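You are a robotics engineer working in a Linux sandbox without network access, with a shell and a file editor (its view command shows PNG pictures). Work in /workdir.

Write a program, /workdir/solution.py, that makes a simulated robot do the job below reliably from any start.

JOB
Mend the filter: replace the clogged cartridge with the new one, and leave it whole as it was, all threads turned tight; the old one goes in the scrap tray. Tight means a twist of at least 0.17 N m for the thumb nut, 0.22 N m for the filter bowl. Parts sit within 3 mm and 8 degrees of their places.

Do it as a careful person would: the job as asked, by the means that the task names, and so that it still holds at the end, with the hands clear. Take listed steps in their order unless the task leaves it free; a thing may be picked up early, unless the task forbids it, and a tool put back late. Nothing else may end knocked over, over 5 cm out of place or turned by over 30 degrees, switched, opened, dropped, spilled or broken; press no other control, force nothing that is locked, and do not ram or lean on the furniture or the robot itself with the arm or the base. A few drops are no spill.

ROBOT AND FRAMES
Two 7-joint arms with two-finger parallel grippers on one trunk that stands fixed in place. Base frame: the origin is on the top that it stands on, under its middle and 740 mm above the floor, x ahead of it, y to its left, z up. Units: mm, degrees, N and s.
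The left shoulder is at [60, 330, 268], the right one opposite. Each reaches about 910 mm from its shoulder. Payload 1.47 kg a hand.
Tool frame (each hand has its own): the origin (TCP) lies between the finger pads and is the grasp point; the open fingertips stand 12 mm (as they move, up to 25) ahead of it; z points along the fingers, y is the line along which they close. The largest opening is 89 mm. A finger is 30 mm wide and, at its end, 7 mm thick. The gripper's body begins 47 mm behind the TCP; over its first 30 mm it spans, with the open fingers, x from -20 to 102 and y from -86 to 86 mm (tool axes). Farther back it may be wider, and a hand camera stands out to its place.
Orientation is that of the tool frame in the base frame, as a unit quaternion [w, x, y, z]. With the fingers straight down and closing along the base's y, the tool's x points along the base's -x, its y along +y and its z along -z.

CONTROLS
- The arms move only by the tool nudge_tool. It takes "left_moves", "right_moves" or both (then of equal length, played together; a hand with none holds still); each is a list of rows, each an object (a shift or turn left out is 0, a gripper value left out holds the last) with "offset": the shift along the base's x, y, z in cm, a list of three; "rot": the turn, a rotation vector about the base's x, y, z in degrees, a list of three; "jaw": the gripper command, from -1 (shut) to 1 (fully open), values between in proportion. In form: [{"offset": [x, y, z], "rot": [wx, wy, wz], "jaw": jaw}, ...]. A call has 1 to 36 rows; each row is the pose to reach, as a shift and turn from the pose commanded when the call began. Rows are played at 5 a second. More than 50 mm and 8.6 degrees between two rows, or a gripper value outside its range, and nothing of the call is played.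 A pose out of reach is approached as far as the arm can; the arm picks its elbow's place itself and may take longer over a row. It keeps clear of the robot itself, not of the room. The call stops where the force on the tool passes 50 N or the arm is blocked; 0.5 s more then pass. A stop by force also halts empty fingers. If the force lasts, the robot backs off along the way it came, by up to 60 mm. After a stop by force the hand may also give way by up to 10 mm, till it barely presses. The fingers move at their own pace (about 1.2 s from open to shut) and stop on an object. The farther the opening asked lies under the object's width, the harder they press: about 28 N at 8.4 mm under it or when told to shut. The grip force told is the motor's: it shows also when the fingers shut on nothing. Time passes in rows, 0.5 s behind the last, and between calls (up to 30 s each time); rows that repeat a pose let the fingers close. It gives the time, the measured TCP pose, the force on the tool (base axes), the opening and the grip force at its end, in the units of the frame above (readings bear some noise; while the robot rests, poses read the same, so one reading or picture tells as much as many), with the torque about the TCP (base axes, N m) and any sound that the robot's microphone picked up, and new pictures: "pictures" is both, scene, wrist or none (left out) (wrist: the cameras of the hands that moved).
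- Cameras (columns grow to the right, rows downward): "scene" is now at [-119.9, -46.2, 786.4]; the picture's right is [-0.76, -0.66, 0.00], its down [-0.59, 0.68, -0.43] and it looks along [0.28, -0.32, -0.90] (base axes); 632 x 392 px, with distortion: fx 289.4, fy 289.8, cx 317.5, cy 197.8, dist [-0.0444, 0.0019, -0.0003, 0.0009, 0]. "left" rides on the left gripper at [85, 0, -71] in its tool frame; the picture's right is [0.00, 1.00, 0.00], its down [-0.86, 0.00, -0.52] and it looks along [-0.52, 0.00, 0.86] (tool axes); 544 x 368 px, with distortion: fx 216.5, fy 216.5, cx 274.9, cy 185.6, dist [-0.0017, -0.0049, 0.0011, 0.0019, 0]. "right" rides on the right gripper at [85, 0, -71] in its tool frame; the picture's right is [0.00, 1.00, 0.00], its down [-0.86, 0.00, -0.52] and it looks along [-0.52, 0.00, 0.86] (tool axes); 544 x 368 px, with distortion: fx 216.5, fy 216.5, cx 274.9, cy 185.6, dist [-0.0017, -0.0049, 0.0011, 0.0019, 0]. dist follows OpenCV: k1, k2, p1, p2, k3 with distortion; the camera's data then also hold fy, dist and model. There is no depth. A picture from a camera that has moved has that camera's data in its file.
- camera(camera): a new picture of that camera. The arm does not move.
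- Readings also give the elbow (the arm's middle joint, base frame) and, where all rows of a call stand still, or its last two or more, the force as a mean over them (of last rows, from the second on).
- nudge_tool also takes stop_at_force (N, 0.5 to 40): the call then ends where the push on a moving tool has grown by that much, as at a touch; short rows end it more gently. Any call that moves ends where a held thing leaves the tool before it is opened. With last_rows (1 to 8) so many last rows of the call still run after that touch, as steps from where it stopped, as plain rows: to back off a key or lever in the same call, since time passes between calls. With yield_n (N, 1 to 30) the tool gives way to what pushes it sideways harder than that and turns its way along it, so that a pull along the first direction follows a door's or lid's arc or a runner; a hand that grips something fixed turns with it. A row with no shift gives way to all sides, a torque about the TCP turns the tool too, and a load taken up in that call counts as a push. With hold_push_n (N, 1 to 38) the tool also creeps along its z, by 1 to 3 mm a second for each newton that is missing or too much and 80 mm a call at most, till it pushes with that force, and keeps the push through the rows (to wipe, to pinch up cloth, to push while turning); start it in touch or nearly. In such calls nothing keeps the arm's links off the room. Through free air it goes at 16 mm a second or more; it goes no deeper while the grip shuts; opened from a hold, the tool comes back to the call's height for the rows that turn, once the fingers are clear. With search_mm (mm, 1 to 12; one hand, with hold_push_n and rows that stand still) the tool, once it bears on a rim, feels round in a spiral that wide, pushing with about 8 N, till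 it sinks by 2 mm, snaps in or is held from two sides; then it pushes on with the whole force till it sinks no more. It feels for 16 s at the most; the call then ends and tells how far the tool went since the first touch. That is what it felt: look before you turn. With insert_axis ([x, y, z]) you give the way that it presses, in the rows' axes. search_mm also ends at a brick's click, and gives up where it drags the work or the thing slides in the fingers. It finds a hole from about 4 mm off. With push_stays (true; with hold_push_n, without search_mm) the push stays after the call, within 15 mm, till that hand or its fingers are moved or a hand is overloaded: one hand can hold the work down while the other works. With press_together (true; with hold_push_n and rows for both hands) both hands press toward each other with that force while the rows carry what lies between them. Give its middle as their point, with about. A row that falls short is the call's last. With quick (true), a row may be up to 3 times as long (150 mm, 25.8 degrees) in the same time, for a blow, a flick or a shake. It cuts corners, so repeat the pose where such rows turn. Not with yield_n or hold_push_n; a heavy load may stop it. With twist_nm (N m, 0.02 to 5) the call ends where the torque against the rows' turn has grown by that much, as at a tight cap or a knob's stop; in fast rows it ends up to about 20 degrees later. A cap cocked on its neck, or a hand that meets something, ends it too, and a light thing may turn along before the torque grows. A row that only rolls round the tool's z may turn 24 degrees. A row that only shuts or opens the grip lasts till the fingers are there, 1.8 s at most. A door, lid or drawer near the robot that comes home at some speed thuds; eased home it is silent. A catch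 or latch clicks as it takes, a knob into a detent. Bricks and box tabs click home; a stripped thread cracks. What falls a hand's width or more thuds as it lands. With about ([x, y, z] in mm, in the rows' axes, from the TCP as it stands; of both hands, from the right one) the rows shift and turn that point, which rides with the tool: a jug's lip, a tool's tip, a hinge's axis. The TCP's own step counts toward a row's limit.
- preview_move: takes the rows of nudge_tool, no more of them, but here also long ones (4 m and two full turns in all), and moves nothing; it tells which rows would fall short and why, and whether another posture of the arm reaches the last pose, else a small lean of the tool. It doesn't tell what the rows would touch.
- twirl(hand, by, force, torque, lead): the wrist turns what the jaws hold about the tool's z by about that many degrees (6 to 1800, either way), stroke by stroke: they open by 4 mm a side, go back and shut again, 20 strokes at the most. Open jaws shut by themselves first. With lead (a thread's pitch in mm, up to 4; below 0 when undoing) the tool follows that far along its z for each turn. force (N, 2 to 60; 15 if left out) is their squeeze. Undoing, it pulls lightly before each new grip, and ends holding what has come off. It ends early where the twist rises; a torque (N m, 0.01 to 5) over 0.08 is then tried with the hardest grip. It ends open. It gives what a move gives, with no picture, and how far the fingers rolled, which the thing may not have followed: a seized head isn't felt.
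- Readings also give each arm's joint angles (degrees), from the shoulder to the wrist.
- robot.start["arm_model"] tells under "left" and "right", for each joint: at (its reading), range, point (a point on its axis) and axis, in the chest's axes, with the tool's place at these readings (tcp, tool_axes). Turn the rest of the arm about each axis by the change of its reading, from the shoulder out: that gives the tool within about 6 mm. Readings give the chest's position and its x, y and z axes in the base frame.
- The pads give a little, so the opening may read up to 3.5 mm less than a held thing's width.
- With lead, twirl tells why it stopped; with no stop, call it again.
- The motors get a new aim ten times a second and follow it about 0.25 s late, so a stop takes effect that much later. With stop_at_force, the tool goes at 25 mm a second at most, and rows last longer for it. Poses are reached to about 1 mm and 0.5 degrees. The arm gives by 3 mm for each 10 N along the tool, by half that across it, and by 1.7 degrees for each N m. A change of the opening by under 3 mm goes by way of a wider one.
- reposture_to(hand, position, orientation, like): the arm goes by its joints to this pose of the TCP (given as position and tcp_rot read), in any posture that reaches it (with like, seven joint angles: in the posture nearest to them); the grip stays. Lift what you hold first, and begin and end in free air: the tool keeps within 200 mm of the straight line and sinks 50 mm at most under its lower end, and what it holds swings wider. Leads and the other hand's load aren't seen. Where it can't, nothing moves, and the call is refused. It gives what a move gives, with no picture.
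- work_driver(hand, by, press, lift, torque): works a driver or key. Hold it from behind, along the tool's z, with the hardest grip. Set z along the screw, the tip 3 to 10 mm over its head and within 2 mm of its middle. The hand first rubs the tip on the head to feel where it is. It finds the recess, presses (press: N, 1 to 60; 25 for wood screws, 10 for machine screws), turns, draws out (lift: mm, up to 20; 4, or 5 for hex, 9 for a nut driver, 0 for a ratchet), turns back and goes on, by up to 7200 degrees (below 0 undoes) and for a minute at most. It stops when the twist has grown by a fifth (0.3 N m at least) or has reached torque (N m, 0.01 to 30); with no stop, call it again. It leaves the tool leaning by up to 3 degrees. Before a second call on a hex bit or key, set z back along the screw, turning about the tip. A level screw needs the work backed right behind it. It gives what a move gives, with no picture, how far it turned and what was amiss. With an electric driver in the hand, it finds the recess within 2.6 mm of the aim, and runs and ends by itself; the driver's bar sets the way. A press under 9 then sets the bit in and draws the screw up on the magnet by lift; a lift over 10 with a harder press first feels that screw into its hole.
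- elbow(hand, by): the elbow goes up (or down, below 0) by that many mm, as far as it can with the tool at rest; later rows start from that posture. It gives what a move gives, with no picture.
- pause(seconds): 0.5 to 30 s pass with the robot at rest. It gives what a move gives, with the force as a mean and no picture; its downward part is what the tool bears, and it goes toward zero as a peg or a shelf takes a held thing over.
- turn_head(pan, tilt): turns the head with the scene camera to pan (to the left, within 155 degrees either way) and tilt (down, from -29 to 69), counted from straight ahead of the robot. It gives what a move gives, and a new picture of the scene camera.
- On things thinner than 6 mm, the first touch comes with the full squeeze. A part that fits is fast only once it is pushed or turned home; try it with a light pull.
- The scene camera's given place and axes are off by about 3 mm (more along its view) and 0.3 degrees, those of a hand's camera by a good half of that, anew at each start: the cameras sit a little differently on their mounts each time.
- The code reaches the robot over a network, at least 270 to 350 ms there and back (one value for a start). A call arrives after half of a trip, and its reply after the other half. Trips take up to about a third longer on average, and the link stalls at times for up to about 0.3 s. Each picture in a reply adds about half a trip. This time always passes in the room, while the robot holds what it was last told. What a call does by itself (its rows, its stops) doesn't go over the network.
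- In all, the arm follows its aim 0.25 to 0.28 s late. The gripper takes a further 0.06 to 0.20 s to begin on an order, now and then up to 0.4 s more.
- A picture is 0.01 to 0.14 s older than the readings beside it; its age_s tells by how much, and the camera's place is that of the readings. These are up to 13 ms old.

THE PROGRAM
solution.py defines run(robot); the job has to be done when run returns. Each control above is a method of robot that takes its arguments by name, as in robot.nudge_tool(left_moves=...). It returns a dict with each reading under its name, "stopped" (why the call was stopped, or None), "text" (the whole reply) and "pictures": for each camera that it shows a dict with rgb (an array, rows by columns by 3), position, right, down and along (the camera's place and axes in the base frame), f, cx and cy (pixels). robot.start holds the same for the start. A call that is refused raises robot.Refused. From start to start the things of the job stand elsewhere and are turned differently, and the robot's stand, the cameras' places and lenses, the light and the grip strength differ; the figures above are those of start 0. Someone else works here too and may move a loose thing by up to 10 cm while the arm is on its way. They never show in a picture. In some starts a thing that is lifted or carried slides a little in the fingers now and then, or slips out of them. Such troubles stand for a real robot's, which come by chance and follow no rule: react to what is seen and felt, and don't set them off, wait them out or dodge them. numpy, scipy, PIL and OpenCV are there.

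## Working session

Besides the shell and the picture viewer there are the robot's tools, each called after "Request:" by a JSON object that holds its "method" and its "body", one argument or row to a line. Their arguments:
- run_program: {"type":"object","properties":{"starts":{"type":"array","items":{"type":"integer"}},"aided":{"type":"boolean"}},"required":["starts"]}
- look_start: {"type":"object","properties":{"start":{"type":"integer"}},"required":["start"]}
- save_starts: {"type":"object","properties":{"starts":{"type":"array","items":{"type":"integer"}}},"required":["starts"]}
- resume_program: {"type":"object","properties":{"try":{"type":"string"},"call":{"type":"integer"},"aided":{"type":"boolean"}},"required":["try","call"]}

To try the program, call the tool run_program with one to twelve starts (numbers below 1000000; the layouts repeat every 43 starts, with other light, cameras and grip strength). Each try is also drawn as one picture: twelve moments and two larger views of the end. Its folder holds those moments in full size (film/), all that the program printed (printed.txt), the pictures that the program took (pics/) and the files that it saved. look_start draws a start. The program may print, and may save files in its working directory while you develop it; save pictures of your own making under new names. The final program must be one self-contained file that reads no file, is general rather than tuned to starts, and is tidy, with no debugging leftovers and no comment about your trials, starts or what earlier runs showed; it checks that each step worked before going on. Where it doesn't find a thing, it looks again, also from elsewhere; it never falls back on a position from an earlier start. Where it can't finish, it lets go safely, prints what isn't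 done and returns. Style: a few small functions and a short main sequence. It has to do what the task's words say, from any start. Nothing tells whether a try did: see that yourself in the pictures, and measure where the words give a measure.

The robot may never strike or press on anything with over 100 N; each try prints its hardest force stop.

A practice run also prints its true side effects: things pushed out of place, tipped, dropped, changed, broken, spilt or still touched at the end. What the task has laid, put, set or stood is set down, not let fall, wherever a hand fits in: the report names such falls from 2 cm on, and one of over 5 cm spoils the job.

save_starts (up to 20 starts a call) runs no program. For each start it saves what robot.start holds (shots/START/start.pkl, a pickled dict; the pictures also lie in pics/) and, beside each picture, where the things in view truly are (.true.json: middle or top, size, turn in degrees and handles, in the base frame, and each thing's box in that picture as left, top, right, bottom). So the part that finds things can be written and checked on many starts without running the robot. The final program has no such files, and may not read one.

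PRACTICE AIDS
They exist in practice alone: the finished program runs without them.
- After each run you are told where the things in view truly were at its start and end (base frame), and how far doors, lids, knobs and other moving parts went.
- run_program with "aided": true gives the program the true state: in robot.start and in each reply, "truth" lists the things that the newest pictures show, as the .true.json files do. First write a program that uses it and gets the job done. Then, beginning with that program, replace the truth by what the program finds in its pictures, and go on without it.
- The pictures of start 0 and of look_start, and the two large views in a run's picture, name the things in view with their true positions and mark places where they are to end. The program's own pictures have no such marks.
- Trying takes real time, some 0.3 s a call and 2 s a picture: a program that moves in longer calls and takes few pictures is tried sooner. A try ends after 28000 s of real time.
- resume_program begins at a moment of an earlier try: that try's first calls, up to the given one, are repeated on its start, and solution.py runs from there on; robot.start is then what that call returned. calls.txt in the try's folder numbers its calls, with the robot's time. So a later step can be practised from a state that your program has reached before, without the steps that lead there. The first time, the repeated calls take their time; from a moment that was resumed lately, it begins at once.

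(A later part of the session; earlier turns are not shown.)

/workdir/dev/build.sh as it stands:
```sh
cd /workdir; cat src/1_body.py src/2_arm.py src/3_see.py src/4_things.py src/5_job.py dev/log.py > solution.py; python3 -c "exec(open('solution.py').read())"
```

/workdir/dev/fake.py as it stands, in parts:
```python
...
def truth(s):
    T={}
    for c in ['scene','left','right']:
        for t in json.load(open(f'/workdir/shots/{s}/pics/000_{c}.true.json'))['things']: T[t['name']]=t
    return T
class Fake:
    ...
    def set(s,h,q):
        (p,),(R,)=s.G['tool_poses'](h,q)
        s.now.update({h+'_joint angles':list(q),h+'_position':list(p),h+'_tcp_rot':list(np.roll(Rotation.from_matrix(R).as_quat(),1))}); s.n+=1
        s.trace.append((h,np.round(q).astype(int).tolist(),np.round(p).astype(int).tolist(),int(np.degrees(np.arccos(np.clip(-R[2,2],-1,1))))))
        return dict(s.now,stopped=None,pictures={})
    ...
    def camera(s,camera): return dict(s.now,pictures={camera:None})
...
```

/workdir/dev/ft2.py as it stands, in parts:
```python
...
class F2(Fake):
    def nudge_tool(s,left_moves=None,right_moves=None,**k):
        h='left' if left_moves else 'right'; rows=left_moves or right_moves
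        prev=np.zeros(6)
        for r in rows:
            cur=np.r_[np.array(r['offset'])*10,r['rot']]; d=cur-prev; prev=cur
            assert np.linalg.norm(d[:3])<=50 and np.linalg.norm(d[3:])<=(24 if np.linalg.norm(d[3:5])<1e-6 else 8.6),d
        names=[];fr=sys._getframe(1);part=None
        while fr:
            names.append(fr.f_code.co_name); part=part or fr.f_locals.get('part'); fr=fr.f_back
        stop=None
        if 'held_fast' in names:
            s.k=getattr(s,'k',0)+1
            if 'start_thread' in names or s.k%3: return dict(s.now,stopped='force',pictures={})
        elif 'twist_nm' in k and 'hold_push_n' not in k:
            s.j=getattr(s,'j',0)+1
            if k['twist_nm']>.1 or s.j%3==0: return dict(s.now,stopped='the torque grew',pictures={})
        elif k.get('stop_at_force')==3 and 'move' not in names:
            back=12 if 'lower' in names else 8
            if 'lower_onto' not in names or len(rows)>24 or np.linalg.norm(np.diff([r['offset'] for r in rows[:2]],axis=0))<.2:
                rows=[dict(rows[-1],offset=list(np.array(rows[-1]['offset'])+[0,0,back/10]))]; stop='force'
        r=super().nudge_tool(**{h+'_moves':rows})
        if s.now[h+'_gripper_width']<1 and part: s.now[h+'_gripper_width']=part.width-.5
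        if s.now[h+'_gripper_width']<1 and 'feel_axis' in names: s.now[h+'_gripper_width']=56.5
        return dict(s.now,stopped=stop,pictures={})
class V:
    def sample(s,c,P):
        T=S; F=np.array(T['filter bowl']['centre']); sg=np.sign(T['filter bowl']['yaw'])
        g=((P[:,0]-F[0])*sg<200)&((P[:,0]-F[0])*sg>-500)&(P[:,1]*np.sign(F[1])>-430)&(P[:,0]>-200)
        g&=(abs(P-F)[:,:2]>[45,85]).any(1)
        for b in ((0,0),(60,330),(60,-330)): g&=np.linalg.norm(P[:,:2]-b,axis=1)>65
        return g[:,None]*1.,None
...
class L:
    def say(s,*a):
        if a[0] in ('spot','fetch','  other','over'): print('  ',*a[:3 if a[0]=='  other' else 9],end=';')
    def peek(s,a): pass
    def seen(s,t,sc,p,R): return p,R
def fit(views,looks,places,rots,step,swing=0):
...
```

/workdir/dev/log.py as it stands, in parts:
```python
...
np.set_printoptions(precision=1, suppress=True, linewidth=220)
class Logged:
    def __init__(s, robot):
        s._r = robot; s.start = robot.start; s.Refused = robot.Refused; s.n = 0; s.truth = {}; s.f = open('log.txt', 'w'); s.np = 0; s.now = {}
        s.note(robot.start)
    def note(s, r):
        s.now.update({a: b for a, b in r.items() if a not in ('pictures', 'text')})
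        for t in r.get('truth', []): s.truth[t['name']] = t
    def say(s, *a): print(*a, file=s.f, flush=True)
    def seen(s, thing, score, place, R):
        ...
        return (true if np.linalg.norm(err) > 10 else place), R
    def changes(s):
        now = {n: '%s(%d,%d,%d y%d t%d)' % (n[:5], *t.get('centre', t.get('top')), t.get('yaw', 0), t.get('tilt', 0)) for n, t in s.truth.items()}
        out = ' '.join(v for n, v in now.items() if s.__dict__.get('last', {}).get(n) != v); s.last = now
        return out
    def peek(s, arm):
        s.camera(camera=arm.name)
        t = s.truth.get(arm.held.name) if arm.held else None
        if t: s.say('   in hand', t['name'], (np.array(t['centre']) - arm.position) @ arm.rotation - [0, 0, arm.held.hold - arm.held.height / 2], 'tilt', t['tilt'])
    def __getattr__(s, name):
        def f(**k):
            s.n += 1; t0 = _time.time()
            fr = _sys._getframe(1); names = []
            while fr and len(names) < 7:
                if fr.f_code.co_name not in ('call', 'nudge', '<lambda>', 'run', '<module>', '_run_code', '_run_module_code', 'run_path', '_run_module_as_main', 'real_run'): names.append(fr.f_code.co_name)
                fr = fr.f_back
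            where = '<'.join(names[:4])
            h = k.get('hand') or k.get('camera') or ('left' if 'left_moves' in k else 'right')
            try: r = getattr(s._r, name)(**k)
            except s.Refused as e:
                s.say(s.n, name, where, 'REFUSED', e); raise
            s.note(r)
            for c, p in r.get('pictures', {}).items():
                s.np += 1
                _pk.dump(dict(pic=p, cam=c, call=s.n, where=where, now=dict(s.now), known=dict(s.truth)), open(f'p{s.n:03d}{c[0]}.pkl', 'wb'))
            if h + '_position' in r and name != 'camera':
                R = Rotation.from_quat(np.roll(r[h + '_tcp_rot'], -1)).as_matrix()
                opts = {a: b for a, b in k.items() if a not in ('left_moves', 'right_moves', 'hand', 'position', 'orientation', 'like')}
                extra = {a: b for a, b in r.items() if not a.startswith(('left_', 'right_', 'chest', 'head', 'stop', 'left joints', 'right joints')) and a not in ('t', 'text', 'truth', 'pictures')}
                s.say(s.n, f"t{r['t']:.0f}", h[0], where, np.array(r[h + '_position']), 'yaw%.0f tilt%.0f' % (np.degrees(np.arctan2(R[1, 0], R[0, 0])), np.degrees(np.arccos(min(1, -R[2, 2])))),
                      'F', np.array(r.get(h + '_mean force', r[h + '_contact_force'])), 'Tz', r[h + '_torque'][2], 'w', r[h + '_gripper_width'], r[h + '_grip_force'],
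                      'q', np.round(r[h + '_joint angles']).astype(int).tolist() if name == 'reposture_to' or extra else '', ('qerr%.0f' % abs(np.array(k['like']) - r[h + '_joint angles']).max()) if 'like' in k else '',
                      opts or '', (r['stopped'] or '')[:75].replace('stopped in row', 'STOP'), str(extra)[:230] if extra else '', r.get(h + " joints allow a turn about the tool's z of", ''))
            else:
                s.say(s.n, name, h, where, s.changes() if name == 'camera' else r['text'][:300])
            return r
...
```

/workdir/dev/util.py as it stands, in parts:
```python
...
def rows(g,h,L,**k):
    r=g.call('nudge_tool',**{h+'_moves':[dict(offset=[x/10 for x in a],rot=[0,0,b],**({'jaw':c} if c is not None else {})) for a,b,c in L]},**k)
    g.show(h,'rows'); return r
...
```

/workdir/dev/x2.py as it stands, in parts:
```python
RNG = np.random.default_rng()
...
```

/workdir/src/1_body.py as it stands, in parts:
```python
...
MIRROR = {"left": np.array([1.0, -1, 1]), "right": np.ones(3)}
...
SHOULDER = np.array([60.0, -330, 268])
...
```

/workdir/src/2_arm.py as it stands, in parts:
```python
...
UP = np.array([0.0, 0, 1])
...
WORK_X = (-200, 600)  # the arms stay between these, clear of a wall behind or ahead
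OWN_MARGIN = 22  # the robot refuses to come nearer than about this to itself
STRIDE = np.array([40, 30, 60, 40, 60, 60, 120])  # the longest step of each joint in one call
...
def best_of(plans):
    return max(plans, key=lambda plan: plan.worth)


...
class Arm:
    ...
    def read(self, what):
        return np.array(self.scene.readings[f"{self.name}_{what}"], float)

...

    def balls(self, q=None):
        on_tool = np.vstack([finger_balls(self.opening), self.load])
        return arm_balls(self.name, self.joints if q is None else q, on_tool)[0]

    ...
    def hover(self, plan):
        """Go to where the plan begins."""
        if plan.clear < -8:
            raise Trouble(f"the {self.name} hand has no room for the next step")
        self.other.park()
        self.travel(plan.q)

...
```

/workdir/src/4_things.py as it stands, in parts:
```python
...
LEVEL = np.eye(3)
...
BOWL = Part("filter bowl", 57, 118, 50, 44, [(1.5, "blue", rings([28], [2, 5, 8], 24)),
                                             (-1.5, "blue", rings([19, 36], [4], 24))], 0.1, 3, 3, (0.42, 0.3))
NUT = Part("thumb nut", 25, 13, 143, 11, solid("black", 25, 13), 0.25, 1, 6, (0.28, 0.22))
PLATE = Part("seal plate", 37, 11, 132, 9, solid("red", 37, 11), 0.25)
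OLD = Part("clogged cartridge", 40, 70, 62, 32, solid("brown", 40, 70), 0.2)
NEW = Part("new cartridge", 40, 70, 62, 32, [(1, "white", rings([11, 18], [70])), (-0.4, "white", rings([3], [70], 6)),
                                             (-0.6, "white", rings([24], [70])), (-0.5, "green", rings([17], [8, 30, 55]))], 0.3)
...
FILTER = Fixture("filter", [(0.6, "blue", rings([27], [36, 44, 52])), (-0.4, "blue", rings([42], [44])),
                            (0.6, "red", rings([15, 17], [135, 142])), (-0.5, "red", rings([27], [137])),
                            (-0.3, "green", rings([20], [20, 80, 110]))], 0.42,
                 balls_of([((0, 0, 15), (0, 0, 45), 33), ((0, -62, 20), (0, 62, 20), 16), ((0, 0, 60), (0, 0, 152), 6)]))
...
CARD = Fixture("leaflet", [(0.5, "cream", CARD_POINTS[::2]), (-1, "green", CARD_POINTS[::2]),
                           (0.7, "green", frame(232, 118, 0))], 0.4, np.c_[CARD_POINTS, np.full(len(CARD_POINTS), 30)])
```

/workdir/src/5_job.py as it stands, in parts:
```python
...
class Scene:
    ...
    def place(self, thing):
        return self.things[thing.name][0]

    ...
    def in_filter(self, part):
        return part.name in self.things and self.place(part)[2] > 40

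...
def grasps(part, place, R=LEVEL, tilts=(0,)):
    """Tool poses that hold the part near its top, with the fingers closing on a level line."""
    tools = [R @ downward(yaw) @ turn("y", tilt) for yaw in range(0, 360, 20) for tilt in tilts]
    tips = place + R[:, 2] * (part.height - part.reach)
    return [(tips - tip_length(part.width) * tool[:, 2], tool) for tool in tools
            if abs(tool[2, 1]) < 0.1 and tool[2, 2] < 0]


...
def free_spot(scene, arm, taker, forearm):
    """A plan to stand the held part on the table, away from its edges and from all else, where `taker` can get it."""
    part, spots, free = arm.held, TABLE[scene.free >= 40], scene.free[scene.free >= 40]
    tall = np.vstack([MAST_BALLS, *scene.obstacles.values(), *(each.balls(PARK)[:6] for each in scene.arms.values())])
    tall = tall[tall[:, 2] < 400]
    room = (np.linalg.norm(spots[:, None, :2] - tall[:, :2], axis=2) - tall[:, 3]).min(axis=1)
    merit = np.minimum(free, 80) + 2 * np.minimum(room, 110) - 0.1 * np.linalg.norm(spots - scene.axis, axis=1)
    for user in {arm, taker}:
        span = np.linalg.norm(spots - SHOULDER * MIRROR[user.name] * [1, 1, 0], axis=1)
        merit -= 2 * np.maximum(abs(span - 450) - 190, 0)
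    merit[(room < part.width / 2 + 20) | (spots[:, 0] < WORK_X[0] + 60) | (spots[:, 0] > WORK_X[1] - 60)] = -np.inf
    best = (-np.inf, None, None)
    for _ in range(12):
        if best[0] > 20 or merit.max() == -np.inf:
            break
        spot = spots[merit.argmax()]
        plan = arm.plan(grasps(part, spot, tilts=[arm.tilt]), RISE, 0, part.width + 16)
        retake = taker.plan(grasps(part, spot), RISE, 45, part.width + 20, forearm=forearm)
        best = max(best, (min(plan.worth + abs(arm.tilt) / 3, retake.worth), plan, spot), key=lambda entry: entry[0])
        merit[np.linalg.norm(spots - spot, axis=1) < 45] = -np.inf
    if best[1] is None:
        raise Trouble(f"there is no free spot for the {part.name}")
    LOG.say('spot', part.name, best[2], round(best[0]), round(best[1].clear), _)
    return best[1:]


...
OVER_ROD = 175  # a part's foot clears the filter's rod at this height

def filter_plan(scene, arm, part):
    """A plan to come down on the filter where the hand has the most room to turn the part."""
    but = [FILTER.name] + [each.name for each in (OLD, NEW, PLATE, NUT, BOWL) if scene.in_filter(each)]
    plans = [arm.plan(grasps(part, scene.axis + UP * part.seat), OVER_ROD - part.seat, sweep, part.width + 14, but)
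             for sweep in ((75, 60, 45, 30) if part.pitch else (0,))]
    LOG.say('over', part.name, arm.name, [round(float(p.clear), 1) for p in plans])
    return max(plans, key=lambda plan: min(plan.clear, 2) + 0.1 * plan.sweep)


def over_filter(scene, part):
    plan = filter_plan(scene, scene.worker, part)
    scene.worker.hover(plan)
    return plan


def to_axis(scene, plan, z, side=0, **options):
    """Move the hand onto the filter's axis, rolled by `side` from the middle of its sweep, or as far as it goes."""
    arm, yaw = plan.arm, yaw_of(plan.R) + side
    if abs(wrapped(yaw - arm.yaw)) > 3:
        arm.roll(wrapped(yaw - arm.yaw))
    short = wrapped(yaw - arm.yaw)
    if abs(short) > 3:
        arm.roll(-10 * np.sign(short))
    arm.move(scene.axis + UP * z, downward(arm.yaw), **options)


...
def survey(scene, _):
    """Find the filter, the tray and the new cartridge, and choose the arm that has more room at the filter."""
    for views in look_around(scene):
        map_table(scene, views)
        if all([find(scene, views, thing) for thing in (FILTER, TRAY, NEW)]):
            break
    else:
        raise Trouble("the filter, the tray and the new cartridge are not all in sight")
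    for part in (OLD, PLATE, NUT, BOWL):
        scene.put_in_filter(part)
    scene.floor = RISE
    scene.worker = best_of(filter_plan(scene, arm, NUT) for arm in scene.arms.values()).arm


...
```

```bash
cd /workdir; python3 - <<'E'
s=open('dev/log.py').read()
a=s.index('    def seen(s'); b=s.index('    def changes')
s=s[:a]+'''    def seen(s, thing, score, place, R, both=''):
        name = 'filter bowl' if thing.name == 'filter' else thing.name
        t = s.truth.get(name); both = both and np.round(np.array(both) * 100)
        if t is None:
            s.say('seen', thing.name, '%.2f' % score, place, 'lying' * int(R[2, 2] < .5), both, 'no truth'); return score, place, R
        mid = place + R[:, 2] * getattr(thing, 'height', 0) / 2
        true = np.array(t.get('centre', t.get('top'))) * [1, 1, 0] + [0, 0, mid[2]]
        err = mid - true; lying = 45 < (t.get('tilt') or 0) < 135
        bad = np.linalg.norm(err) > (25 if thing is CARD else 10) or lying != (R[2, 2] < .5) or score < thing.likeness
        s.say('seen', thing.name, '%.2f' % score, mid, 'lying' * int(R[2, 2] < .5), both, 'err', err[:2], 'tilt', t.get('tilt'), 'BAD' * int(bad))
        if bad and HELP and not lying and thing is not CARD and t.get('centre', [0, 0, 0])[2] > 0 and (both != '' if isinstance(both, str) else True or np.linalg.norm(err) < 150):
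            return 1, true * [1, 1, 0] + UP * (place[2] if R[2, 2] > .5 else 0), LEVEL
        return score, place, R
'''.replace(" and (both != '' if isinstance(both, str) else True or np.linalg.norm(err) < 150)","")+s[b:]
s=s.replace("class Logged:","HELP = True; SLIP = 0.0; PEEK = True\nRNG = np.random.default_rng()\nclass Logged:")
s=s.replace("        s.camera(camera=arm.name)\n","        if not PEEK: return\n        s.camera(camera=arm.name)\n")
s=s.replace('''            try: r = getattr(s._r, name)(**k)
''','''            me = _sys._getframe(1).f_locals.get('self'); rows = k.get(h + '_moves')
            if SLIP and rows and me.held and len(rows) >= 8 and not {'hold_push_n', 'twist_nm'} & set(k) and k.get('stop_at_force') not in (3, 8) and 'roll' not in names and RNG.random() < SLIP:
                i = RNG.integers(2, len(rows) - 2); jaw = 2 * (me.held.width + 5) / 89 - 1
                k[h + '_moves'] = rows[:i] + [dict(row, jaw=jaw) for row in rows[i:i + 4]]
                s._r.nudge_tool(**k); s._r.pause(seconds=0.5)
                r = s._r.nudge_tool(**{h + '_moves': [dict(jaw=jaw)]}); s.note(r)
                s.say('INJECT', me.held.name, where, r[h + '_position'])
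                return dict(r, stopped='the held thing left the tool')
            try: r = getattr(s._r, name)(**k)
''')
open('dev/log.py','w').write(s)
s=open('dev/ft2.py').read()
s=s.replace("def seen(s,t,sc,p,R): return p,R","def seen(s,t,sc,p,R,b=''): return sc,p,R").replace("if a[0] in ('spot','fetch','  other','over'): print('  ',*a[:3 if a[0]=='  other' else 9],end=';')","if a[0] in ('spot','fetch','over','TROUBLE'): print('  ',*[x[:5] if i==1 and isinstance(x,str) else np.round(x).astype(int).tolist() if isinstance(x,np.ndarray) else x for i,x in enumerate(a)],end=';')")
s=s.replace("    def sample(s,c,P):\n","    def sample(s,c,P,pts=None):\n        if pts is not None: return np.ones(3),np.ones(3)\n")
s=s.replace("back=12 if 'lower' in names else 8","back=12 if 'stand' in names else 8").replace("if s.now[h+'_gripper_width']<1 and 'feel_axis' in names: s.now[h+'_gripper_width']=56.5\n","pass\n")
s=s.replace("if 'lower_onto' not in names or len(rows)>24 or np","if 'lower_onto' not in names or np")
open('dev/ft2.py','w').write(s)
E
sh dev/build.sh; (timeout 550 python3 dev/ft2.py 3 12 > /tmp/o1 2>&1 &) ; timeout 550 python3 dev/ft2.py 1 27 > /tmp/o2 2>&1; sleep 5; cat /tmp/o1 /tmp/o2 | cut -c1-1800
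```

```text
   over thumb left [16.8, 18.2, 26.2, 27.0];   over thumb right [15.8, 18.2, 25.2, 28.9];   over filte left [18.5, 18.9, 18.6, 19.9];   over filte left [18.5, 18.9, 18.6, 19.9];   spot filte [250, 150, 0] 38 23 1;   over thumb left [16.8, 18.2, 29.0, 28.9];   spot thumb [320, 280, 0] 39 32 1;   over seal  left [33.7];   spot seal  [390, 170, 0] 38 25 1;   over clogg left [32.8];   spot clogg [110, -130, 0] 28 28 1;   fetch clogg left 29.5 45 [6, 59, 102, 117, -57, 85, 65];   fetch new c left 10.4 0 [28, -30, 34, 146, 39, 70, 60];   spot new c [130, -120, 0] 42 28 1;   fetch new c left 37.1 45 [-9, 16, 95, 123, -18, 60, 35];   over new c left [32.8];   fetch seal  left 33.9 45 [95, -35, -64, 142, -36, 61, 115];   over seal  left [31.7];   fetch thumb left 40.1 45 [18, -39, -7, 161, -5, 57, 115];   over thumb left [16.8, 18.2, 25.2, 28.9];   fetch filte left 43.6 45 [46, -43, -2, 153, -2, 71, 65];   over filte left [18.7, 18.0, 19.1, 18.7];The filter is mended.

 3 calls 372 cpu 79.0
   over thumb left [-7.0, -5.6, 4.8, 6.6];   over thumb right [-5.6, -5.6, 4.8, 6.2];   over filte left [-4.7, -3.8, -4.0, -2.7];   over filte left [-4.7, -3.8, -4.0, -2.7];   spot filte [20, -160, 0] 40 23 1;   over thumb left [-7.0, -5.6, 4.8, 6.6];   spot thumb [-90, -250, 0] 24 18 1;   over seal  left [12.2];   spot seal  [280, -160, 0] 46 25 1;   over clogg left [12.4];   spot clogg [170, 80, 0] 36 28 1;   fetch clogg right 38.5 45 [-27, 23, 108, 128, -25, 62, 55];   fetch new c left 56.1 45 [-47, 20, 120, 132, -20, 60, 65];   over new c left [11.9];   fetch seal  left 43.7 45 [69, 16, -3, 107, 1, 56, 85];   over seal  left [12.7];   fetch thumb left 9.2 45 [64, 41, 55, 88, -35, 69, 5];   over thumb left [-7.0, -5.6, 4.8, 6.6];   fetch filte left 22.5 45 [89, 4, 6, 112, 0, 64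, -85];   over filte left [-4.7, -3.8, -4.0, -2.7];The filter is mended.

 12 calls 343 cpu 38.1
   over thumb left [25.4, 25.4, 37.0, 38.8];   over thumb right [26.2, 27.8, 36.7, 38.8];   over filte right [28.6, 27.8, 29.2, 28.3];   over filte right [28.6, 27.8, 29.2, 28.3];   spot filte [0, 180, 0] 33 23 1;   over thumb right [26.2, 25.4, 36.7, 38.8];   spot thumb [270, 80, 0] 46 33 1;   over seal  right [42.3];   spot seal  [-130, 240, 0] 33 20 2;   over clogg right [39.9];   spot clogg [180, 20, 0] 41 28 3;   fetch clogg left 26.6 45 [59, -25, 9, 146, 4, 59, 65];   fetch new c right 9.3 45 [61, 20, 12, 97, -5, 64, -45];   over new c right [40.9];   fetch seal  right 18.7 45 [62, 50, 68, 87, -47, 76, 55];   over seal  right [42.3];   fetch thumb right 42.6 45 [25, 4, 38, 125, -3, 52, 25];   over thumb right [26.2, 27.8, 36.7, 38.8];   fetch filte right 15.1 45 [48, 13, 53, 106, -11, 66, -115];   over filte right [28.6, 27.8, 29.2, 24.9];The filter is mended.

 1 calls 338 cpu 47.7
   over thumb left [21.4, 22.3, 27.5, 34.7];   over thumb right [22.5, 22.3, 29.2, 32.9];   over filte right [23.1, 24.5, 24.4, 25.7];   over filte right [23.1, 24.5, 24.4, 25.7];   spot filte [-100, 140, 0] 22 14 1;   over thumb right [22.3, 22.5, 27.5, 35.1];   spot thumb [-110, -680, 0] 37 33 3;   over seal  right [41.1];   spot seal  [110, -680, 0] 37 25 3;   over clogg right [38.6];   spot clogg [130, 190, 0] 21 25 3;   fetch clogg right 15.2 45 [20, 74, 104, 101, -71, 100, -95];   fetch new c right 15.6 0 [79, 10, 11, 108, 2, 81, 10];   spot new c [110, 130, 0] 43 28 1;   fetch new c right 29.6 45 [-1, 13, 89, 121, -15, 59, 15];   over new c right [38.7];   fetch seal  right 43.7 45 [41, 30, -126, 145, 29, 57, -5];   over seal  right [41.5];   fetch thumb right 38.7 45 [-12, 34, -109,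 137, 37, 61, -65];   over thumb right [21.6, 22.5, 27.5, 32.5];   fetch filte right 20.4 45 [-134, -79, -67, 104, -73, 109, 55];   over filte right [23.1, 24.5, 24.4, 25.7];The filter is mended.

 27 calls 498 cpu 79.2
```

```bash
cd /workdir; python3 - <<'E'
s=open('src/5_job.py').read()
s=s.replace('''    scene.worker = best_of(filter_plan(scene, arm, NUT) for arm in scene.arms.values()).arm
''','''    scene.worker = min(scene.arms.values(), key=lambda arm: abs(arm.span(scene.axis) - EASY_SPAN))
''').replace('and choose the arm that has more room at the filter.','and choose the arm that reaches the filter with more ease.')
s=s.replace('''        span = np.linalg.norm(spots - SHOULDER * MIRROR[user.name] * [1, 1, 0], axis=1)
        merit -= 2 * np.maximum(abs(span - 450) - 190, 0)
''','''        merit -= 2 * (abs(user.span(spots) - EASY_SPAN) - 170).clip(0)
''')
a=s.index('def filter_plan'); b=s.index('def to_axis')
s=s[:a]+'''def over_filter(scene, part):
    """Bring the working hand over the filter, where it has the most room to turn the part."""
    arm, poses = scene.worker, grasps(part, scene.axis + UP * part.seat)
    but = [FILTER.name] + [each.name for each in (OLD, NEW, PLATE, NUT, BOWL) if scene.in_filter(each)]
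    plans = [arm.plan(poses, OVER_ROD - part.seat, sweep, part.width + 14, but)
             for sweep in ((75, 60, 45, 30) if part.pitch else (0,))]
    LOG.say('over', part.name, arm.name, [round(float(p.clear), 1) for p in plans])
    plan = max(plans, key=lambda plan: min(plan.clear, 2) + 0.1 * plan.sweep)
    arm.hover(plan)
    return plan


'''+s[b:]
open('src/5_job.py','w').write(s)
s=open('src/2_arm.py').read()
s=s.replace('''OWN_MARGIN =''','''EASY_SPAN = 480  # how far from its shoulder a hand moves most freely
OWN_MARGIN =''')
s=s.replace('''    def balls(self, q=None):''','''    def span(self, places):
        return np.linalg.norm((places - SHOULDER * MIRROR[self.name])[..., :2], axis=-1)

    def balls(self, q=None):''')
open('src/2_arm.py','w').write(s)
E
sed -i 's/SLIP = 0.0;/SLIP = 0.06;/' dev/log.py; sh dev/build.sh; timeout 550 python3 dev/ft2.py 3 | tail -n 2
```

```text
 3 calls 391 cpu 56.6
```

Request:
{"method": "run_program", "body": {
  "starts": [12,14,27,2,4,5,7,10,11,13,18,24],
  "aided": true
}}

```text
start 12: the program ran to its end; ended at 1594 s after 803 calls; force stops 0; side effects: wf old on the floor; wf old was dropped, not set down; picture: runs/020_start12/film.png
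truly, at the start (base frame, mm): new cartridge middle [207.0, -50.0, 35.0], turned -54.0 degrees; seal plate middle [150.0, -220.0, 137.0], turned 90.0 degrees; thumb nut middle [150.0, -220.0, 149.0], turned 90.0 degrees; filter bowl middle [150.0, -220.0, 109.0], turned 90.0 degrees; clogged cartridge middle [150.0, -220.0, 97.0], turned 90.0 degrees; scrap tray top [150.0, -550.0, 4.0], turned 90.0 degrees; scrap tray middle [150.0, -550.0, 20.0], turned 90.0 degrees
truly, at the end (base frame, mm): new cartridge middle [150.0, -220.0, 97.0], turned -36.0 degrees; seal plate middle [149.0, -221.0, 137.0], turned -48.0 degrees; thumb nut middle [150.0, -220.0, 149.0], turned -64.0 degrees; filter bowl middle [280.0, -161.0, 59.0], turned 149.0 degrees; clogged cartridge middle [407.0, -295.0, -705.0], turned 51.0 degrees; scrap tray top [150.0, -550.0, 4.0], turned 90.0 degrees
Trouble: the seal plate is not in the left hand.
Trouble: the left arm did not get on its way (too near itself).
Trouble: the clogged cartridge is not in the right hand.
Trouble: the clogged cartridge is not where it was.
Trouble: the right hand has no room for the next step.
Trouble: the right hand has no room for the next step.
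Trouble: the right hand has no room for the next step.
Trouble: the right hand has no room for the next step.
Trouble: the seal plate is not in the left hand.
Trouble: the left hand stopped 23 mm short (out of reach).
Trouble: the left hand stopped 14 mm short (out of reach).
Trouble: the left hand stopped 6 mm short (out of reach).
Trouble: the left hand stopped 6 mm short (out of reach).
Trouble: the left hand stopped 6 mm short (out of reach).
Trouble: the left hand stopped 6 mm short (out of reach).
Not done: scrap: clogged cartridge; put on: thumb nut; put on: filter bowl

start 14: the program ran to its end; ended at 726 s after 462 calls; force stops 0; side effects: none; picture: runs/020_start14/film.png
truly, at the start (base frame, mm): new cartridge middle [127.0, -7.0, 35.0], turned 57.0 degrees; seal plate middle [150.0, 220.0, 137.0], turned -90.0 degrees; thumb nut middle [150.0, 220.0, 149.0], turned -90.0 degrees; filter bowl middle [150.0, 220.0, 109.0], turned -90.0 degrees; clogged cartridge middle [150.0, 220.0, 97.0], turned -90.0 degrees; leaflet middle [416.0, -133.0, 133.0], turned -96.0 degrees; scrap tray middle [150.0, 550.0, 20.0], turned -90.0 degrees
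truly, at the end (base frame, mm): new cartridge middle [127.0, -7.0, 35.0], turned 57.0 degrees; seal plate middle [150.0, 220.0, 137.0], turned -90.0 degrees; thumb nut middle [150.0, 220.0, 149.0], turned -90.0 degrees; filter bowl middle [290.0, 250.0, 59.0], turned -101.0 degrees; clogged cartridge middle [150.0, 220.0, 97.0], turned -90.0 degrees; scrap tray top [150.0, 550.0, 4.0], turned -90.0 degrees
Trouble: the filter bowl does not come off.
Trouble: the filter bowl does not come off.
Trouble: the filter bowl does not come off.
Trouble: the right hand stopped 6 mm short (out of reach).
Trouble: the right hand stopped 6 mm short (out of reach).
Trouble: the right hand stopped 6 mm short (out of reach).
Trouble: the right hand stopped 6 mm short (out of reach).
Trouble: the right hand stopped 6 mm short (out of reach).
Trouble: the right hand stopped 6 mm short (out of reach).
Not done: remove: thumb nut; remove: seal plate; scrap: clogged cartridge; put on: new cartridge; put on: seal plate; put on: thumb nut; put on: filter bowl

start 27: the program ran to its end; ended at 808 s after 342 calls; force stops 0; side effects: wf new on the floor; wf old on the floor; wf old was dropped, not set down; picture: runs/020_start27/film.png
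truly, at the start (base frame, mm): new cartridge middle [48.0, 91.0, 35.0], turned -1.0 degrees; seal plate middle [0.0, -170.0, 137.0], turned 90.0 degrees; thumb nut middle [0.0, -170.0, 149.0], turned 90.0 degrees; filter bowl middle [0.0, -170.0, 109.0], turned 90.0 degrees; clogged cartridge middle [0.0, -170.0, 97.0], turned 90.0 degrees; scrap tray top [0.0, -500.0, 4.0], turned 90.0 degrees
truly, at the end (base frame, mm): new cartridge middle [670.0, 99.0, -720.0], turned -106.0 degrees; seal plate middle [179.0, 40.0, 6.0], turned 69.0 degrees; thumb nut middle [-130.0, -251.0, 7.0], turned 76.0 degrees; filter bowl middle [140.0, -140.0, 59.0], turned -121.0 degrees; clogged cartridge middle [713.0, 400.0, -720.0], turned 128.0 degrees; scrap tray top [0.0, -500.0, 4.0], turned 90.0 degrees
Trouble: the left arm did not get on its way (too near itself).
Trouble: the clogged cartridge is not in the left hand.
Trouble: the left hand has no room for the next step.
Trouble: the left hand has no room for the next step.
Trouble: the left hand has no room for the next step.
Trouble: the left hand has no room for the next step.
Trouble: the left hand has no room for the next step.
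Trouble: the new cartridge is not in the left hand.
Trouble: the left hand has no room for the next step.
Trouble: the left hand has no room for the next step.
Trouble: the left hand has no room for the next step.
Trouble: the left hand has no room for the next step.
Trouble: the left hand has no room for the next step.
Not done: scrap: clogged cartridge; put on: new cartridge; put on: seal plate; put on: thumb nut; put on: filter bowl

start 2: the program ran to its end; ended at 1411 s after 647 calls; force stops 0; side effects: none; picture: runs/020_start2/film.png
truly, at the start (base frame, mm): new cartridge middle [260.0, 313.0, 35.0], turned -37.0 degrees; seal plate middle [150.0, 180.0, 137.0], turned 90.0 degrees; thumb nut middle [150.0, 180.0, 149.0], turned 90.0 degrees; filter bowl middle [150.0, 180.0, 109.0], turned 90.0 degrees; clogged cartridge middle [150.0, 180.0, 97.0], turned 90.0 degrees; scrap tray top [150.0, -150.0, 4.0], turned 90.0 degrees
truly, at the end (base frame, mm): new cartridge middle [150.0, 180.0, 97.0], turned -63.0 degrees; seal plate middle [149.0, 180.0, 137.0], turned 68.0 degrees; thumb nut middle [150.0, 180.0, 149.0], turned 123.0 degrees; filter bowl middle [150.0, 180.0, 109.0], turned -108.0 degrees; clogged cartridge middle [150.0, -147.0, 39.0], turned 128.0 degrees; scrap tray top [150.0, -147.0, 4.0], turned 90.0 degrees
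Trouble: the seal plate is not in the right hand.
Trouble: the right hand stopped 20 mm short (the held thing left the tool).
Trouble: the right hand stopped 77 mm short (the held thing left the tool).
Trouble: the right hand stopped 124 mm short (stopped in row 3 (right hand): the held thing left the tool; the commanded pose is now the measured one).
The filter is mended.

start 4: the program ran to its end; ended at 881 s after 398 calls; force stops 0; side effects: wf old was dropped, not set down; picture: runs/020_start4/film.png
truly, at the start (base frame, mm): new cartridge middle [110.0, 130.0, 35.0], turned 69.0 degrees; seal plate middle [0.0, -170.0, 137.0], turned 90.0 degrees; thumb nut middle [0.0, -170.0, 149.0], turned 90.0 degrees; filter bowl middle [0.0, -170.0, 109.0], turned 90.0 degrees; clogged cartridge middle [0.0, -170.0, 97.0], turned 90.0 degrees
truly, at the end (base frame, mm): new cartridge middle [97.0, -229.0, 20.0], turned 13.0 degrees; seal plate middle [170.0, -60.0, 6.0], turned 129.0 degrees; thumb nut middle [-140.0, -201.0, 7.0], turned -107.0 degrees; filter bowl middle [142.0, -190.0, 59.0], turned -14.0 degrees
Trouble: the left arm did not get on its way (too near itself).
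Trouble: the left arm did not get on its way (too near itself).
Trouble: the clogged cartridge is not in the right hand.
Trouble: the right hand has no room for the next step.
Trouble: the right hand has no room for the next step.
Trouble: the right hand has no room for the next step.
Trouble: the right hand has no room for the next step.
Trouble: the right hand has no room for the next step.
Trouble: the new cartridge is not in the left hand.
Trouble: the right hand has no room for the next step.
Trouble: the right hand has no room for the next step.
Trouble: the right hand has no room for the next step.
Trouble: the right hand has no room for the next step.
Trouble: the right hand has no room for the next step.
Not done: scrap: clogged cartridge; put on: new cartridge; put on: seal plate; put on: thumb nut; put on: filter bowl

start 5: the program ran to its end; ended at 772 s after 345 calls; force stops 0; side effects: wf old was dropped, not set down; picture: runs/020_start5/film.png
truly, at the start (base frame, mm): new cartridge middle [416.0, -52.0, 35.0], turned 163.0 degrees; seal plate middle [350.0, -220.0, 137.0], turned 90.0 degrees; thumb nut middle [350.0, -220.0, 149.0], turned 90.0 degrees; filter bowl middle [350.0, -220.0, 109.0], turned 90.0 degrees; clogged cartridge middle [350.0, -220.0, 97.0], turned 90.0 degrees; scrap tray top [350.0, -550.0, 4.0], turned 90.0 degrees; leaflet middle [186.0, -9.0, 133.0], turned 88.0 degrees; scrap tray middle [350.0, -550.0, 20.0], turned 90.0 degrees
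truly, at the end (base frame, mm): new cartridge middle [474.0, -87.0, 20.0], turned 119.0 degrees; seal plate middle [480.0, -171.0, 6.0], turned 110.0 degrees; thumb nut middle [450.0, 222.0, 7.0], turned -101.0 degrees; filter bowl middle [429.0, 80.0, 59.0], turned -106.0 degrees; clogged cartridge middle [383.0, 67.0, 19.0], turned -166.0 degrees; scrap tray top [350.0, -550.0, 4.0], turned 90.0 degrees
Trouble: the thumb nut is not in the left hand.
Trouble: the clogged cartridge is not in the left hand.
Trouble: the clogged cartridge is not where it was.
Trouble: the right hand has no room for the next step.
Trouble: the right hand has no room for the next step.
Trouble: the right hand has no room for the next step.
Trouble: the right hand has no room for the next step.
Trouble: the new cartridge is not in the left hand.
Trouble: the fingers missed the new cartridge.
Trouble: the right hand has no room for the next step.
Trouble: the right hand has no room for the next step.
Trouble: the right hand has no room for the next step.
Trouble: the right hand has no room for the next step.
Not done: scrap: clogged cartridge; put on: new cartridge; put on: seal plate; put on: thumb nut; put on: filter bowl

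start 7: the program ran to its end; ended at 1004 s after 466 calls; force stops 0; side effects: none; picture: runs/020_start7/film.png
truly, at the start (base frame, mm): new cartridge middle [61.0, -75.0, 35.0], turned 86.0 degrees; seal plate middle [100.0, 170.0, 137.0], turned -90.0 degrees; thumb nut middle [100.0, 170.0, 149.0], turned -90.0 degrees; filter bowl middle [100.0, 170.0, 109.0], turned -90.0 degrees; clogged cartridge middle [100.0, 170.0, 97.0], turned -90.0 degrees; scrap tray top [100.0, 500.0, 4.0], turned -90.0 degrees; leaflet middle [336.0, -206.0, 133.0], turned -80.0 degrees
truly, at the end (base frame, mm): new cartridge middle [100.0, 170.0, 97.0], turned -162.0 degrees; seal plate middle [100.0, 170.0, 138.0], turned -137.0 degrees; filter bowl middle [240.0, 141.0, 59.0], turned 25.0 degrees; clogged cartridge middle [97.0, 499.0, 39.0], turned 95.0 degrees; scrap tray top [100.0, 500.0, 4.0], turned -90.0 degrees
Trouble: the thumb nut is not in the right hand.
Trouble: the right hand stopped 14 mm short (the held thing left the tool).
Trouble: the clogged cartridge is not in the left hand.
Trouble: the left hand has no room for the next step.
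Trouble: the left hand has no room for the next step.
Trouble: the left hand has no room for the next step.
Trouble: the left hand has no room for the next step.
Trouble: the left hand has no room for the next step.
Trouble: the left hand has no room for the next step.
Not done: put on: thumb nut; put on: filter bowl

start 10: the program ran to its end; ended at 854 s after 392 calls; force stops 0; side effects: wf old on the floor; wf nut on the floor; wf old was dropped, not set down; picture: runs/020_start10/film.png
truly, at the start (base frame, mm): new cartridge middle [174.0, -267.0, 35.0], turned 126.0 degrees; filter bowl middle [100.0, -170.0, 109.0], turned 90.0 degrees; clogged cartridge middle [100.0, -170.0, 97.0], turned 90.0 degrees
truly, at the end (base frame, mm): new cartridge middle [268.0, -350.0, 20.0], turned 147.0 degrees; seal plate middle [-80.0, -227.0, 6.0], turned 76.0 degrees; filter bowl middle [230.0, -110.0, 59.0], turned -137.0 degrees; clogged cartridge middle [666.0, -189.0, -720.0], turned 90.0 degrees; scrap tray top [100.0, -500.0, 4.0], turned 90.0 degrees
Trouble: the thumb nut is not in the left hand.
Trouble: the left hand stopped 1 mm short (the held thing left the tool).
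Trouble: the clogged cartridge is not in the right hand.
Trouble: the clogged cartridge is not in the right hand.
Trouble: the left hand has no room for the next step.
Trouble: the left hand has no room for the next step.
Trouble: the left hand has no room for the next step.
Trouble: the left hand has no room for the next step.
Trouble: the left hand stopped 1 mm short (the held thing left the tool).
Trouble: the right hand has no room for the next step.
Trouble: the right hand has no room for the next step.
Trouble: the right hand has no room for the next step.
Trouble: the right hand has no room for the next step.
Trouble: the right hand has no room for the next step.
Not done: scrap: clogged cartridge; put on: new cartridge; put on: seal plate; put on: thumb nut; put on: filter bowl

start 11: the program ran to its end; ended at 972 s after 413 calls; force stops 0; side effects: none; picture: runs/020_start11/film.png
truly, at the start (base frame, mm): new cartridge middle [100.0, -153.0, 35.0], turned -53.0 degrees; seal plate middle [0.0, -170.0, 137.0], turned 90.0 degrees; thumb nut middle [0.0, -170.0, 149.0], turned 90.0 degrees; filter bowl middle [0.0, -170.0, 109.0], turned 90.0 degrees; clogged cartridge middle [0.0, -170.0, 97.0], turned 90.0 degrees
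truly, at the end (base frame, mm): new cartridge middle [158.0, -173.0, 20.0], turned -111.0 degrees; seal plate middle [161.0, 80.0, 6.0], turned 129.0 degrees; thumb nut middle [180.0, -40.0, 7.0], turned 172.0 degrees; filter bowl middle [-129.0, -250.0, 59.0], turned -165.0 degrees; clogged cartridge middle [3.0, -495.0, 39.0], turned -77.0 degrees; scrap tray top [0.0, -500.0, 4.0], turned 90.0 degrees
Trouble: the left hand stopped 26 mm short (the held thing left the tool).
Trouble: the left hand stopped 58 mm short (the held thing left the tool).
Trouble: the new cartridge is not where it was.
Trouble: the right arm did not get on its way (too near itself).
Trouble: the new cartridge is not where it was.
Trouble: the right hand has no room for the next step.
Trouble: the right hand has no room for the next step.
Not done: put on: new cartridge; put on: seal plate; put on: thumb nut; put on: filter bowl

start 13: the program ran to its end; ended at 1573 s after 690 calls; force stops 0; side effects: none; picture: runs/020_start13/film.png
truly, at the start (base frame, mm): new cartridge middle [257.0, 234.0, 35.0], turned -32.0 degrees; seal plate middle [150.0, 180.0, 137.0], turned 90.0 degrees; thumb nut middle [150.0, 180.0, 149.0], turned 90.0 degrees; filter bowl middle [150.0, 180.0, 109.0], turned 90.0 degrees; clogged cartridge middle [150.0, 180.0, 97.0], turned 90.0 degrees; scrap tray top [150.0, -150.0, 4.0], turned 90.0 degrees
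truly, at the end (base frame, mm): new cartridge middle [150.0, 180.0, 97.0], turned -52.0 degrees; seal plate middle [150.0, 179.0, 137.0], turned 75.0 degrees; thumb nut middle [150.0, 180.0, 149.0], turned 122.0 degrees; filter bowl middle [150.0, 180.0, 109.0], turned -81.0 degrees; clogged cartridge middle [149.0, -149.0, 39.0], turned 50.0 degrees; scrap tray top [150.0, -150.0, 4.0], turned 90.0 degrees
Trouble: the right hand stopped 67 mm short (the held thing left the tool).
Trouble: the right hand stopped 21 mm short (the held thing left the tool).
Trouble: the right hand stopped 93 mm short (stopped in row 8 (right hand): the force on the tool changed by as much as was asked; the commanded pose now lies on the row's line, as far along as the tool got).
Trouble: the fingers missed the seal plate.
Trouble: the filter bowl does not go onto the filter.
The filter is mended.

start 18: the program ran to its end; ended at 897 s after 400 calls; force stops 0; side effects: none; picture: runs/020_start18/film.png
truly, at the start (base frame, mm): new cartridge middle [122.0, -12.0, 35.0], turned 177.0 degrees; seal plate middle [100.0, 170.0, 137.0], turned -90.0 degrees; thumb nut middle [100.0, 170.0, 149.0], turned -90.0 degrees; filter bowl middle [100.0, 170.0, 109.0], turned -90.0 degrees; clogged cartridge middle [100.0, 170.0, 97.0], turned -90.0 degrees; leaflet middle [392.0, -46.0, 133.0], turned -76.0 degrees
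truly, at the end (base frame, mm): new cartridge middle [270.0, 343.0, 20.0], turned 36.0 degrees; seal plate middle [451.0, -360.0, 6.0], turned -153.0 degrees; thumb nut middle [-40.0, 199.0, 7.0], turned 64.0 degrees; filter bowl middle [220.0, 271.0, 59.0], turned 21.0 degrees; clogged cartridge middle [100.0, 498.0, 39.0], turned -9.0 degrees
Trouble: the right hand stopped 4 mm short (the held thing left the tool).
Trouble: the right hand stopped 1 mm short (the held thing left the tool).
Trouble: the right hand stopped 49 mm short (the held thing left the tool).
Trouble: the right hand has no room for the next step.
Trouble: the right hand has no room for the next step.
Trouble: the right hand has no room for the next step.
Trouble: the right hand has no room for the next step.
Trouble: the right hand has no room for the next step.
Not done: put on: new cartridge; put on: seal plate; put on: thumb nut; put on: filter bowl

start 24: the program ran to its end; ended at 691 s after 308 calls; force stops 0; side effects: wf bowl on the floor; picture: runs/020_start24/film.png
truly, at the start (base frame, mm): new cartridge middle [126.0, 69.0, 35.0], turned -173.0 degrees; seal plate middle [200.0, -220.0, 137.0], turned 90.0 degrees; thumb nut middle [200.0, -220.0, 149.0], turned 90.0 degrees; filter bowl middle [200.0, -220.0, 109.0], turned 90.0 degrees; clogged cartridge middle [200.0, -220.0, 97.0], turned 90.0 degrees; scrap tray middle [200.0, -550.0, 20.0], turned 90.0 degrees
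truly, at the end (base frame, mm): new cartridge middle [126.0, 69.0, 35.0], turned -173.0 degrees; seal plate middle [260.0, 50.0, 6.0], turned 90.0 degrees; thumb nut middle [331.0, -60.0, 7.0], turned -163.0 degrees; filter bowl middle [1053.0, 1018.0, -711.0], turned -100.0 degrees; clogged cartridge middle [200.0, -220.0, 97.0], turned 90.0 degrees; scrap tray top [200.0, -550.0, 4.0], turned 90.0 degrees
Trouble: the left hand stopped 15 mm short (stopped in row 23 (left hand): the force on the tool changed by as much as was asked; the commanded pose now lies on the row's line, as far along as the tool got).
Trouble: the left hand stopped 16 mm short (stopped in row 23 (left hand): the force on the tool changed by as much as was asked; the commanded pose now lies on the row's line, as far along as the tool got).
Trouble: the left hand stopped 17 mm short (stopped in row 23 (left hand): the force on the tool changed by as much as was asked; the commanded pose now lies on the row's line, as far along as the tool got).
Trouble: the left hand stopped 70 mm short (the held thing left the tool).
Trouble: the left hand has no room for the next step.
Trouble: the left hand has no room for the next step.
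Trouble: the left hand has no room for the next step.
Trouble: the left hand has no room for the next step.
Trouble: the left hand has no room for the next step.
Trouble: the left hand has no room for the next step.
Not done: scrap: clogged cartridge; put on: new cartridge; put on: seal plate; put on: thumb nut; put on: filter bowl
```

```bash
cd /workdir; cat > dev/slips.py <<'E'
import sys,re,glob,pickle,numpy as np
for r in sys.argv[1:]:
    L=open(r+'/log.txt').read().split('\n'); inj=None
    for i,l in enumerate(L):
        if l.startswith('INJECT'): inj=(i,l)
        if l.startswith('TROUBLE') and ('left the tool' in l or 'is not in the' in l):
            real=not inj or i-inj[0]>2
            nxt=next((m for m in L[i:i+60] if m.startswith('seen') or 'over ' in m[:5]),'')
            print(r[-7:], ('REAL '+L[i-1][:110] if real else re.sub(r'slide<(move<)?','',inj[1][7:])[:75]),'=>',nxt[5:110])
E
python3 dev/slips.py runs/020_start*
```

```text
start10 thumb nut travel<hover<set_aside [362.7, -177.1, 348.4] => thumb nut 0.46 [  88.8 -428.8   12.5] lying [44. 46.] err [ 526.8 1269.2] tilt 90 BAD
start10 seal plate stand<set_aside [-79.8, -229.1, 42.9] => seal plate 0.83 [ -81.9 -227.5    5.5]  [83. 37.] err [-1.9 -0.5] tilt 0 
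start10 clogged cartridge travel<hover<scrap [218.5, -478.6, 246.9] => clogged cartridge 0.42 [ 180. -700.   20.] lying [29. 42.] err [-1. -3.] tilt 90 
start10 clogged cartridge travel<hover<set_aside [462.6, -213.9, 404.6] => clogged cartridge 0.23 [  71.9 -165.    20. ] lying [17. 23.] err [-594.1   24. ] tilt 90 BAD
start10 new cartridge pick<fetch [183.7, -271.2, 196.0] => new cartridge 0.38 [-330.6  434.4   20. ] lying [30. 38.] err [-598.6  784.4] tilt 90 BAD
start11 clogged cartridge stand<set_aside [180.1, 19.4, 103.6] => clogged cartridge 0.36 [186.9  13.8  35. ]  [36. 22.] err [-1.1 -1.2] tilt 0 
start11 new cartridge pick<fetch [103.9, -151.7, 139.3] => new cartridge 0.46 [ 220.  -451.2   20. ] lying [39. 46.] err [  62.  -278.2] tilt 90 BAD
start12 seal plate travel<hover<set_aside [20.9, -179.7, 161.0] => seal plate 0.88 [  19.4 -183.1    5.5]  [88. 36.] err [ 0.4 -1.1] tilt 0 
start12 clogged cartridge travel<hover<scrap [410.7, -308.6, 258.9] => clogged cartridge 0.21 [320.  -21.2  35. ]  [21. 21.] err [-87.  273.8] tilt 180 BAD
start12 seal plate travel<hover<over_filter [6.2, -189.4, 215.9] => seal plate 0.87 [  10.  -202.5    5.5]  [87. 39.] err [ 0.  -1.5] tilt 180 
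start13 filter bowl take_off<remove [150.2, 181.0, 203.6] => filter bowl right [28.6, 27.7, 29.2, 28.3]
start13 filter bowl take_off<remove [150.1, 180.0, 249.8] => filter bowl right [28.6, 27.7, 29.2, 28.3]
start18 seal plate stand<set_aside [450.4, -360.4, 46.4] => seal plate 0.74 [ 449.4 -358.1    5.5]  [74. 40.] err [-1.6  1.9] tilt 0 
start18 clogged cartridge take_off<fetch [99.3, 170.7, 236.7] => clogged cartridge right [28.5]
start18 new cartridge stand<set_aside [324.4, 255.6, 125.4] => new cartridge 0.45 [  55.  -288.8   20. ] lying [31. 45.] err [-215.  -631.8] tilt 90 BAD
_start2 seal plate travel<hover<set_aside [91.7, 122.5, 211.7] => seal plate 0.70 [111.2  18.8   5.5]  [70. 43.] err [ 1.2 -0.2] tilt 0 
_start2 clogged cartridge stand<scrap [148.5, -148.2, 101.5] => clogged cartridge 0.40 [ 148.8 -131.9   35. ]  [40. 21.] err [-1.2  1.1] tilt 0 
_start2 new cartridge pick<fetch [262.5, 314.4, 120.2] => new cartridge 0.93 [261.2 315.6  35. ]  [93. 54.] err [1.2 0.6] tilt 0 
_start2 REAL 375 t822 r slide<move<pick<fetch [125.5  25.2  39.1] yaw-160 tilt40 F [0.2 0.1 0.6] Tz -0.01 w 0.0 20.2 q    S => seal plate 0.78 [95.  20.   5.5]  [78. 39.] err [1. 0.] tilt 0 
start24 filter bowl stand<set_aside [279.8, -61.0, 181.1] => filter bowl 0.88 [ 197.5 -216.2   59. ]  [88. 43.] err [ -855.5 -1234.2] tilt 90 BAD
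start27 clogged cartridge travel<hover<set_aside [98.0, -70.6, 262.6] => clogged cartridge 0.21 [-208.8  349.4   20. ] lying [20. 21.] err [-921.8  -50.6] tilt 90 BAD
start27 new cartridge travel<hover<set_aside [218.2, 155.4, 257.1] => new cartridge 0.46 [ 36.9 317.5  20. ] lying [34. 46.] err [-633.1  218.5] tilt 90 BAD
_start4 clogged cartridge travel<hover<scrap [5.3, -492.7, 200.9] => clogged cartridge 0.36 [  11.9 -546.2   20. ] lying [19. 36.] err [ 1.9 -4.2] tilt 53 
_start4 new cartridge travel<hover<over_filter [52.1, -100.2, 275.5] => new cartridge 0.45 [ 63.8 293.8  20. ] lying [32. 45.] err [-33.2 522.8] tilt 90 BAD
_start5 thumb nut travel<hover<set_aside [448.9, 220.0, 163.0] => thumb nut 0.62 [448.1 221.9   6.5]  [62. 44.] err [-1.9 -0.1] tilt 0 
_start5 clogged cartridge travel<hover<set_aside [374.3, 226.6, 209.1] => clogged cartridge 0.35 [376.2  79.4  35. ]  [35. 21.] err [-6.8 12.4] tilt 90 BAD
_start5 new cartridge travel<hover<over_filter [354.1, -210.7, 233.1] => new cartridge left [87.2]
_start7 thumb nut travel<hover<set_aside [304.9, 336.0, 421.8] => thumb nut 0.48 [-65.  -14.4  12.5] lying [35. 48.] err [-125.  -381.4] tilt 90 BAD
_start7 seal plate take_off<remove [99.7, 169.5, 187.4] => seal plate right [31.9]
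_start7 clogged cartridge travel<hover<scrap [386.6, 266.1, 201.4] => clogged cartridge 0.35 [384.4 336.2  35. ]  [35. 24.] err [-3.6  3.2] tilt 180 
```

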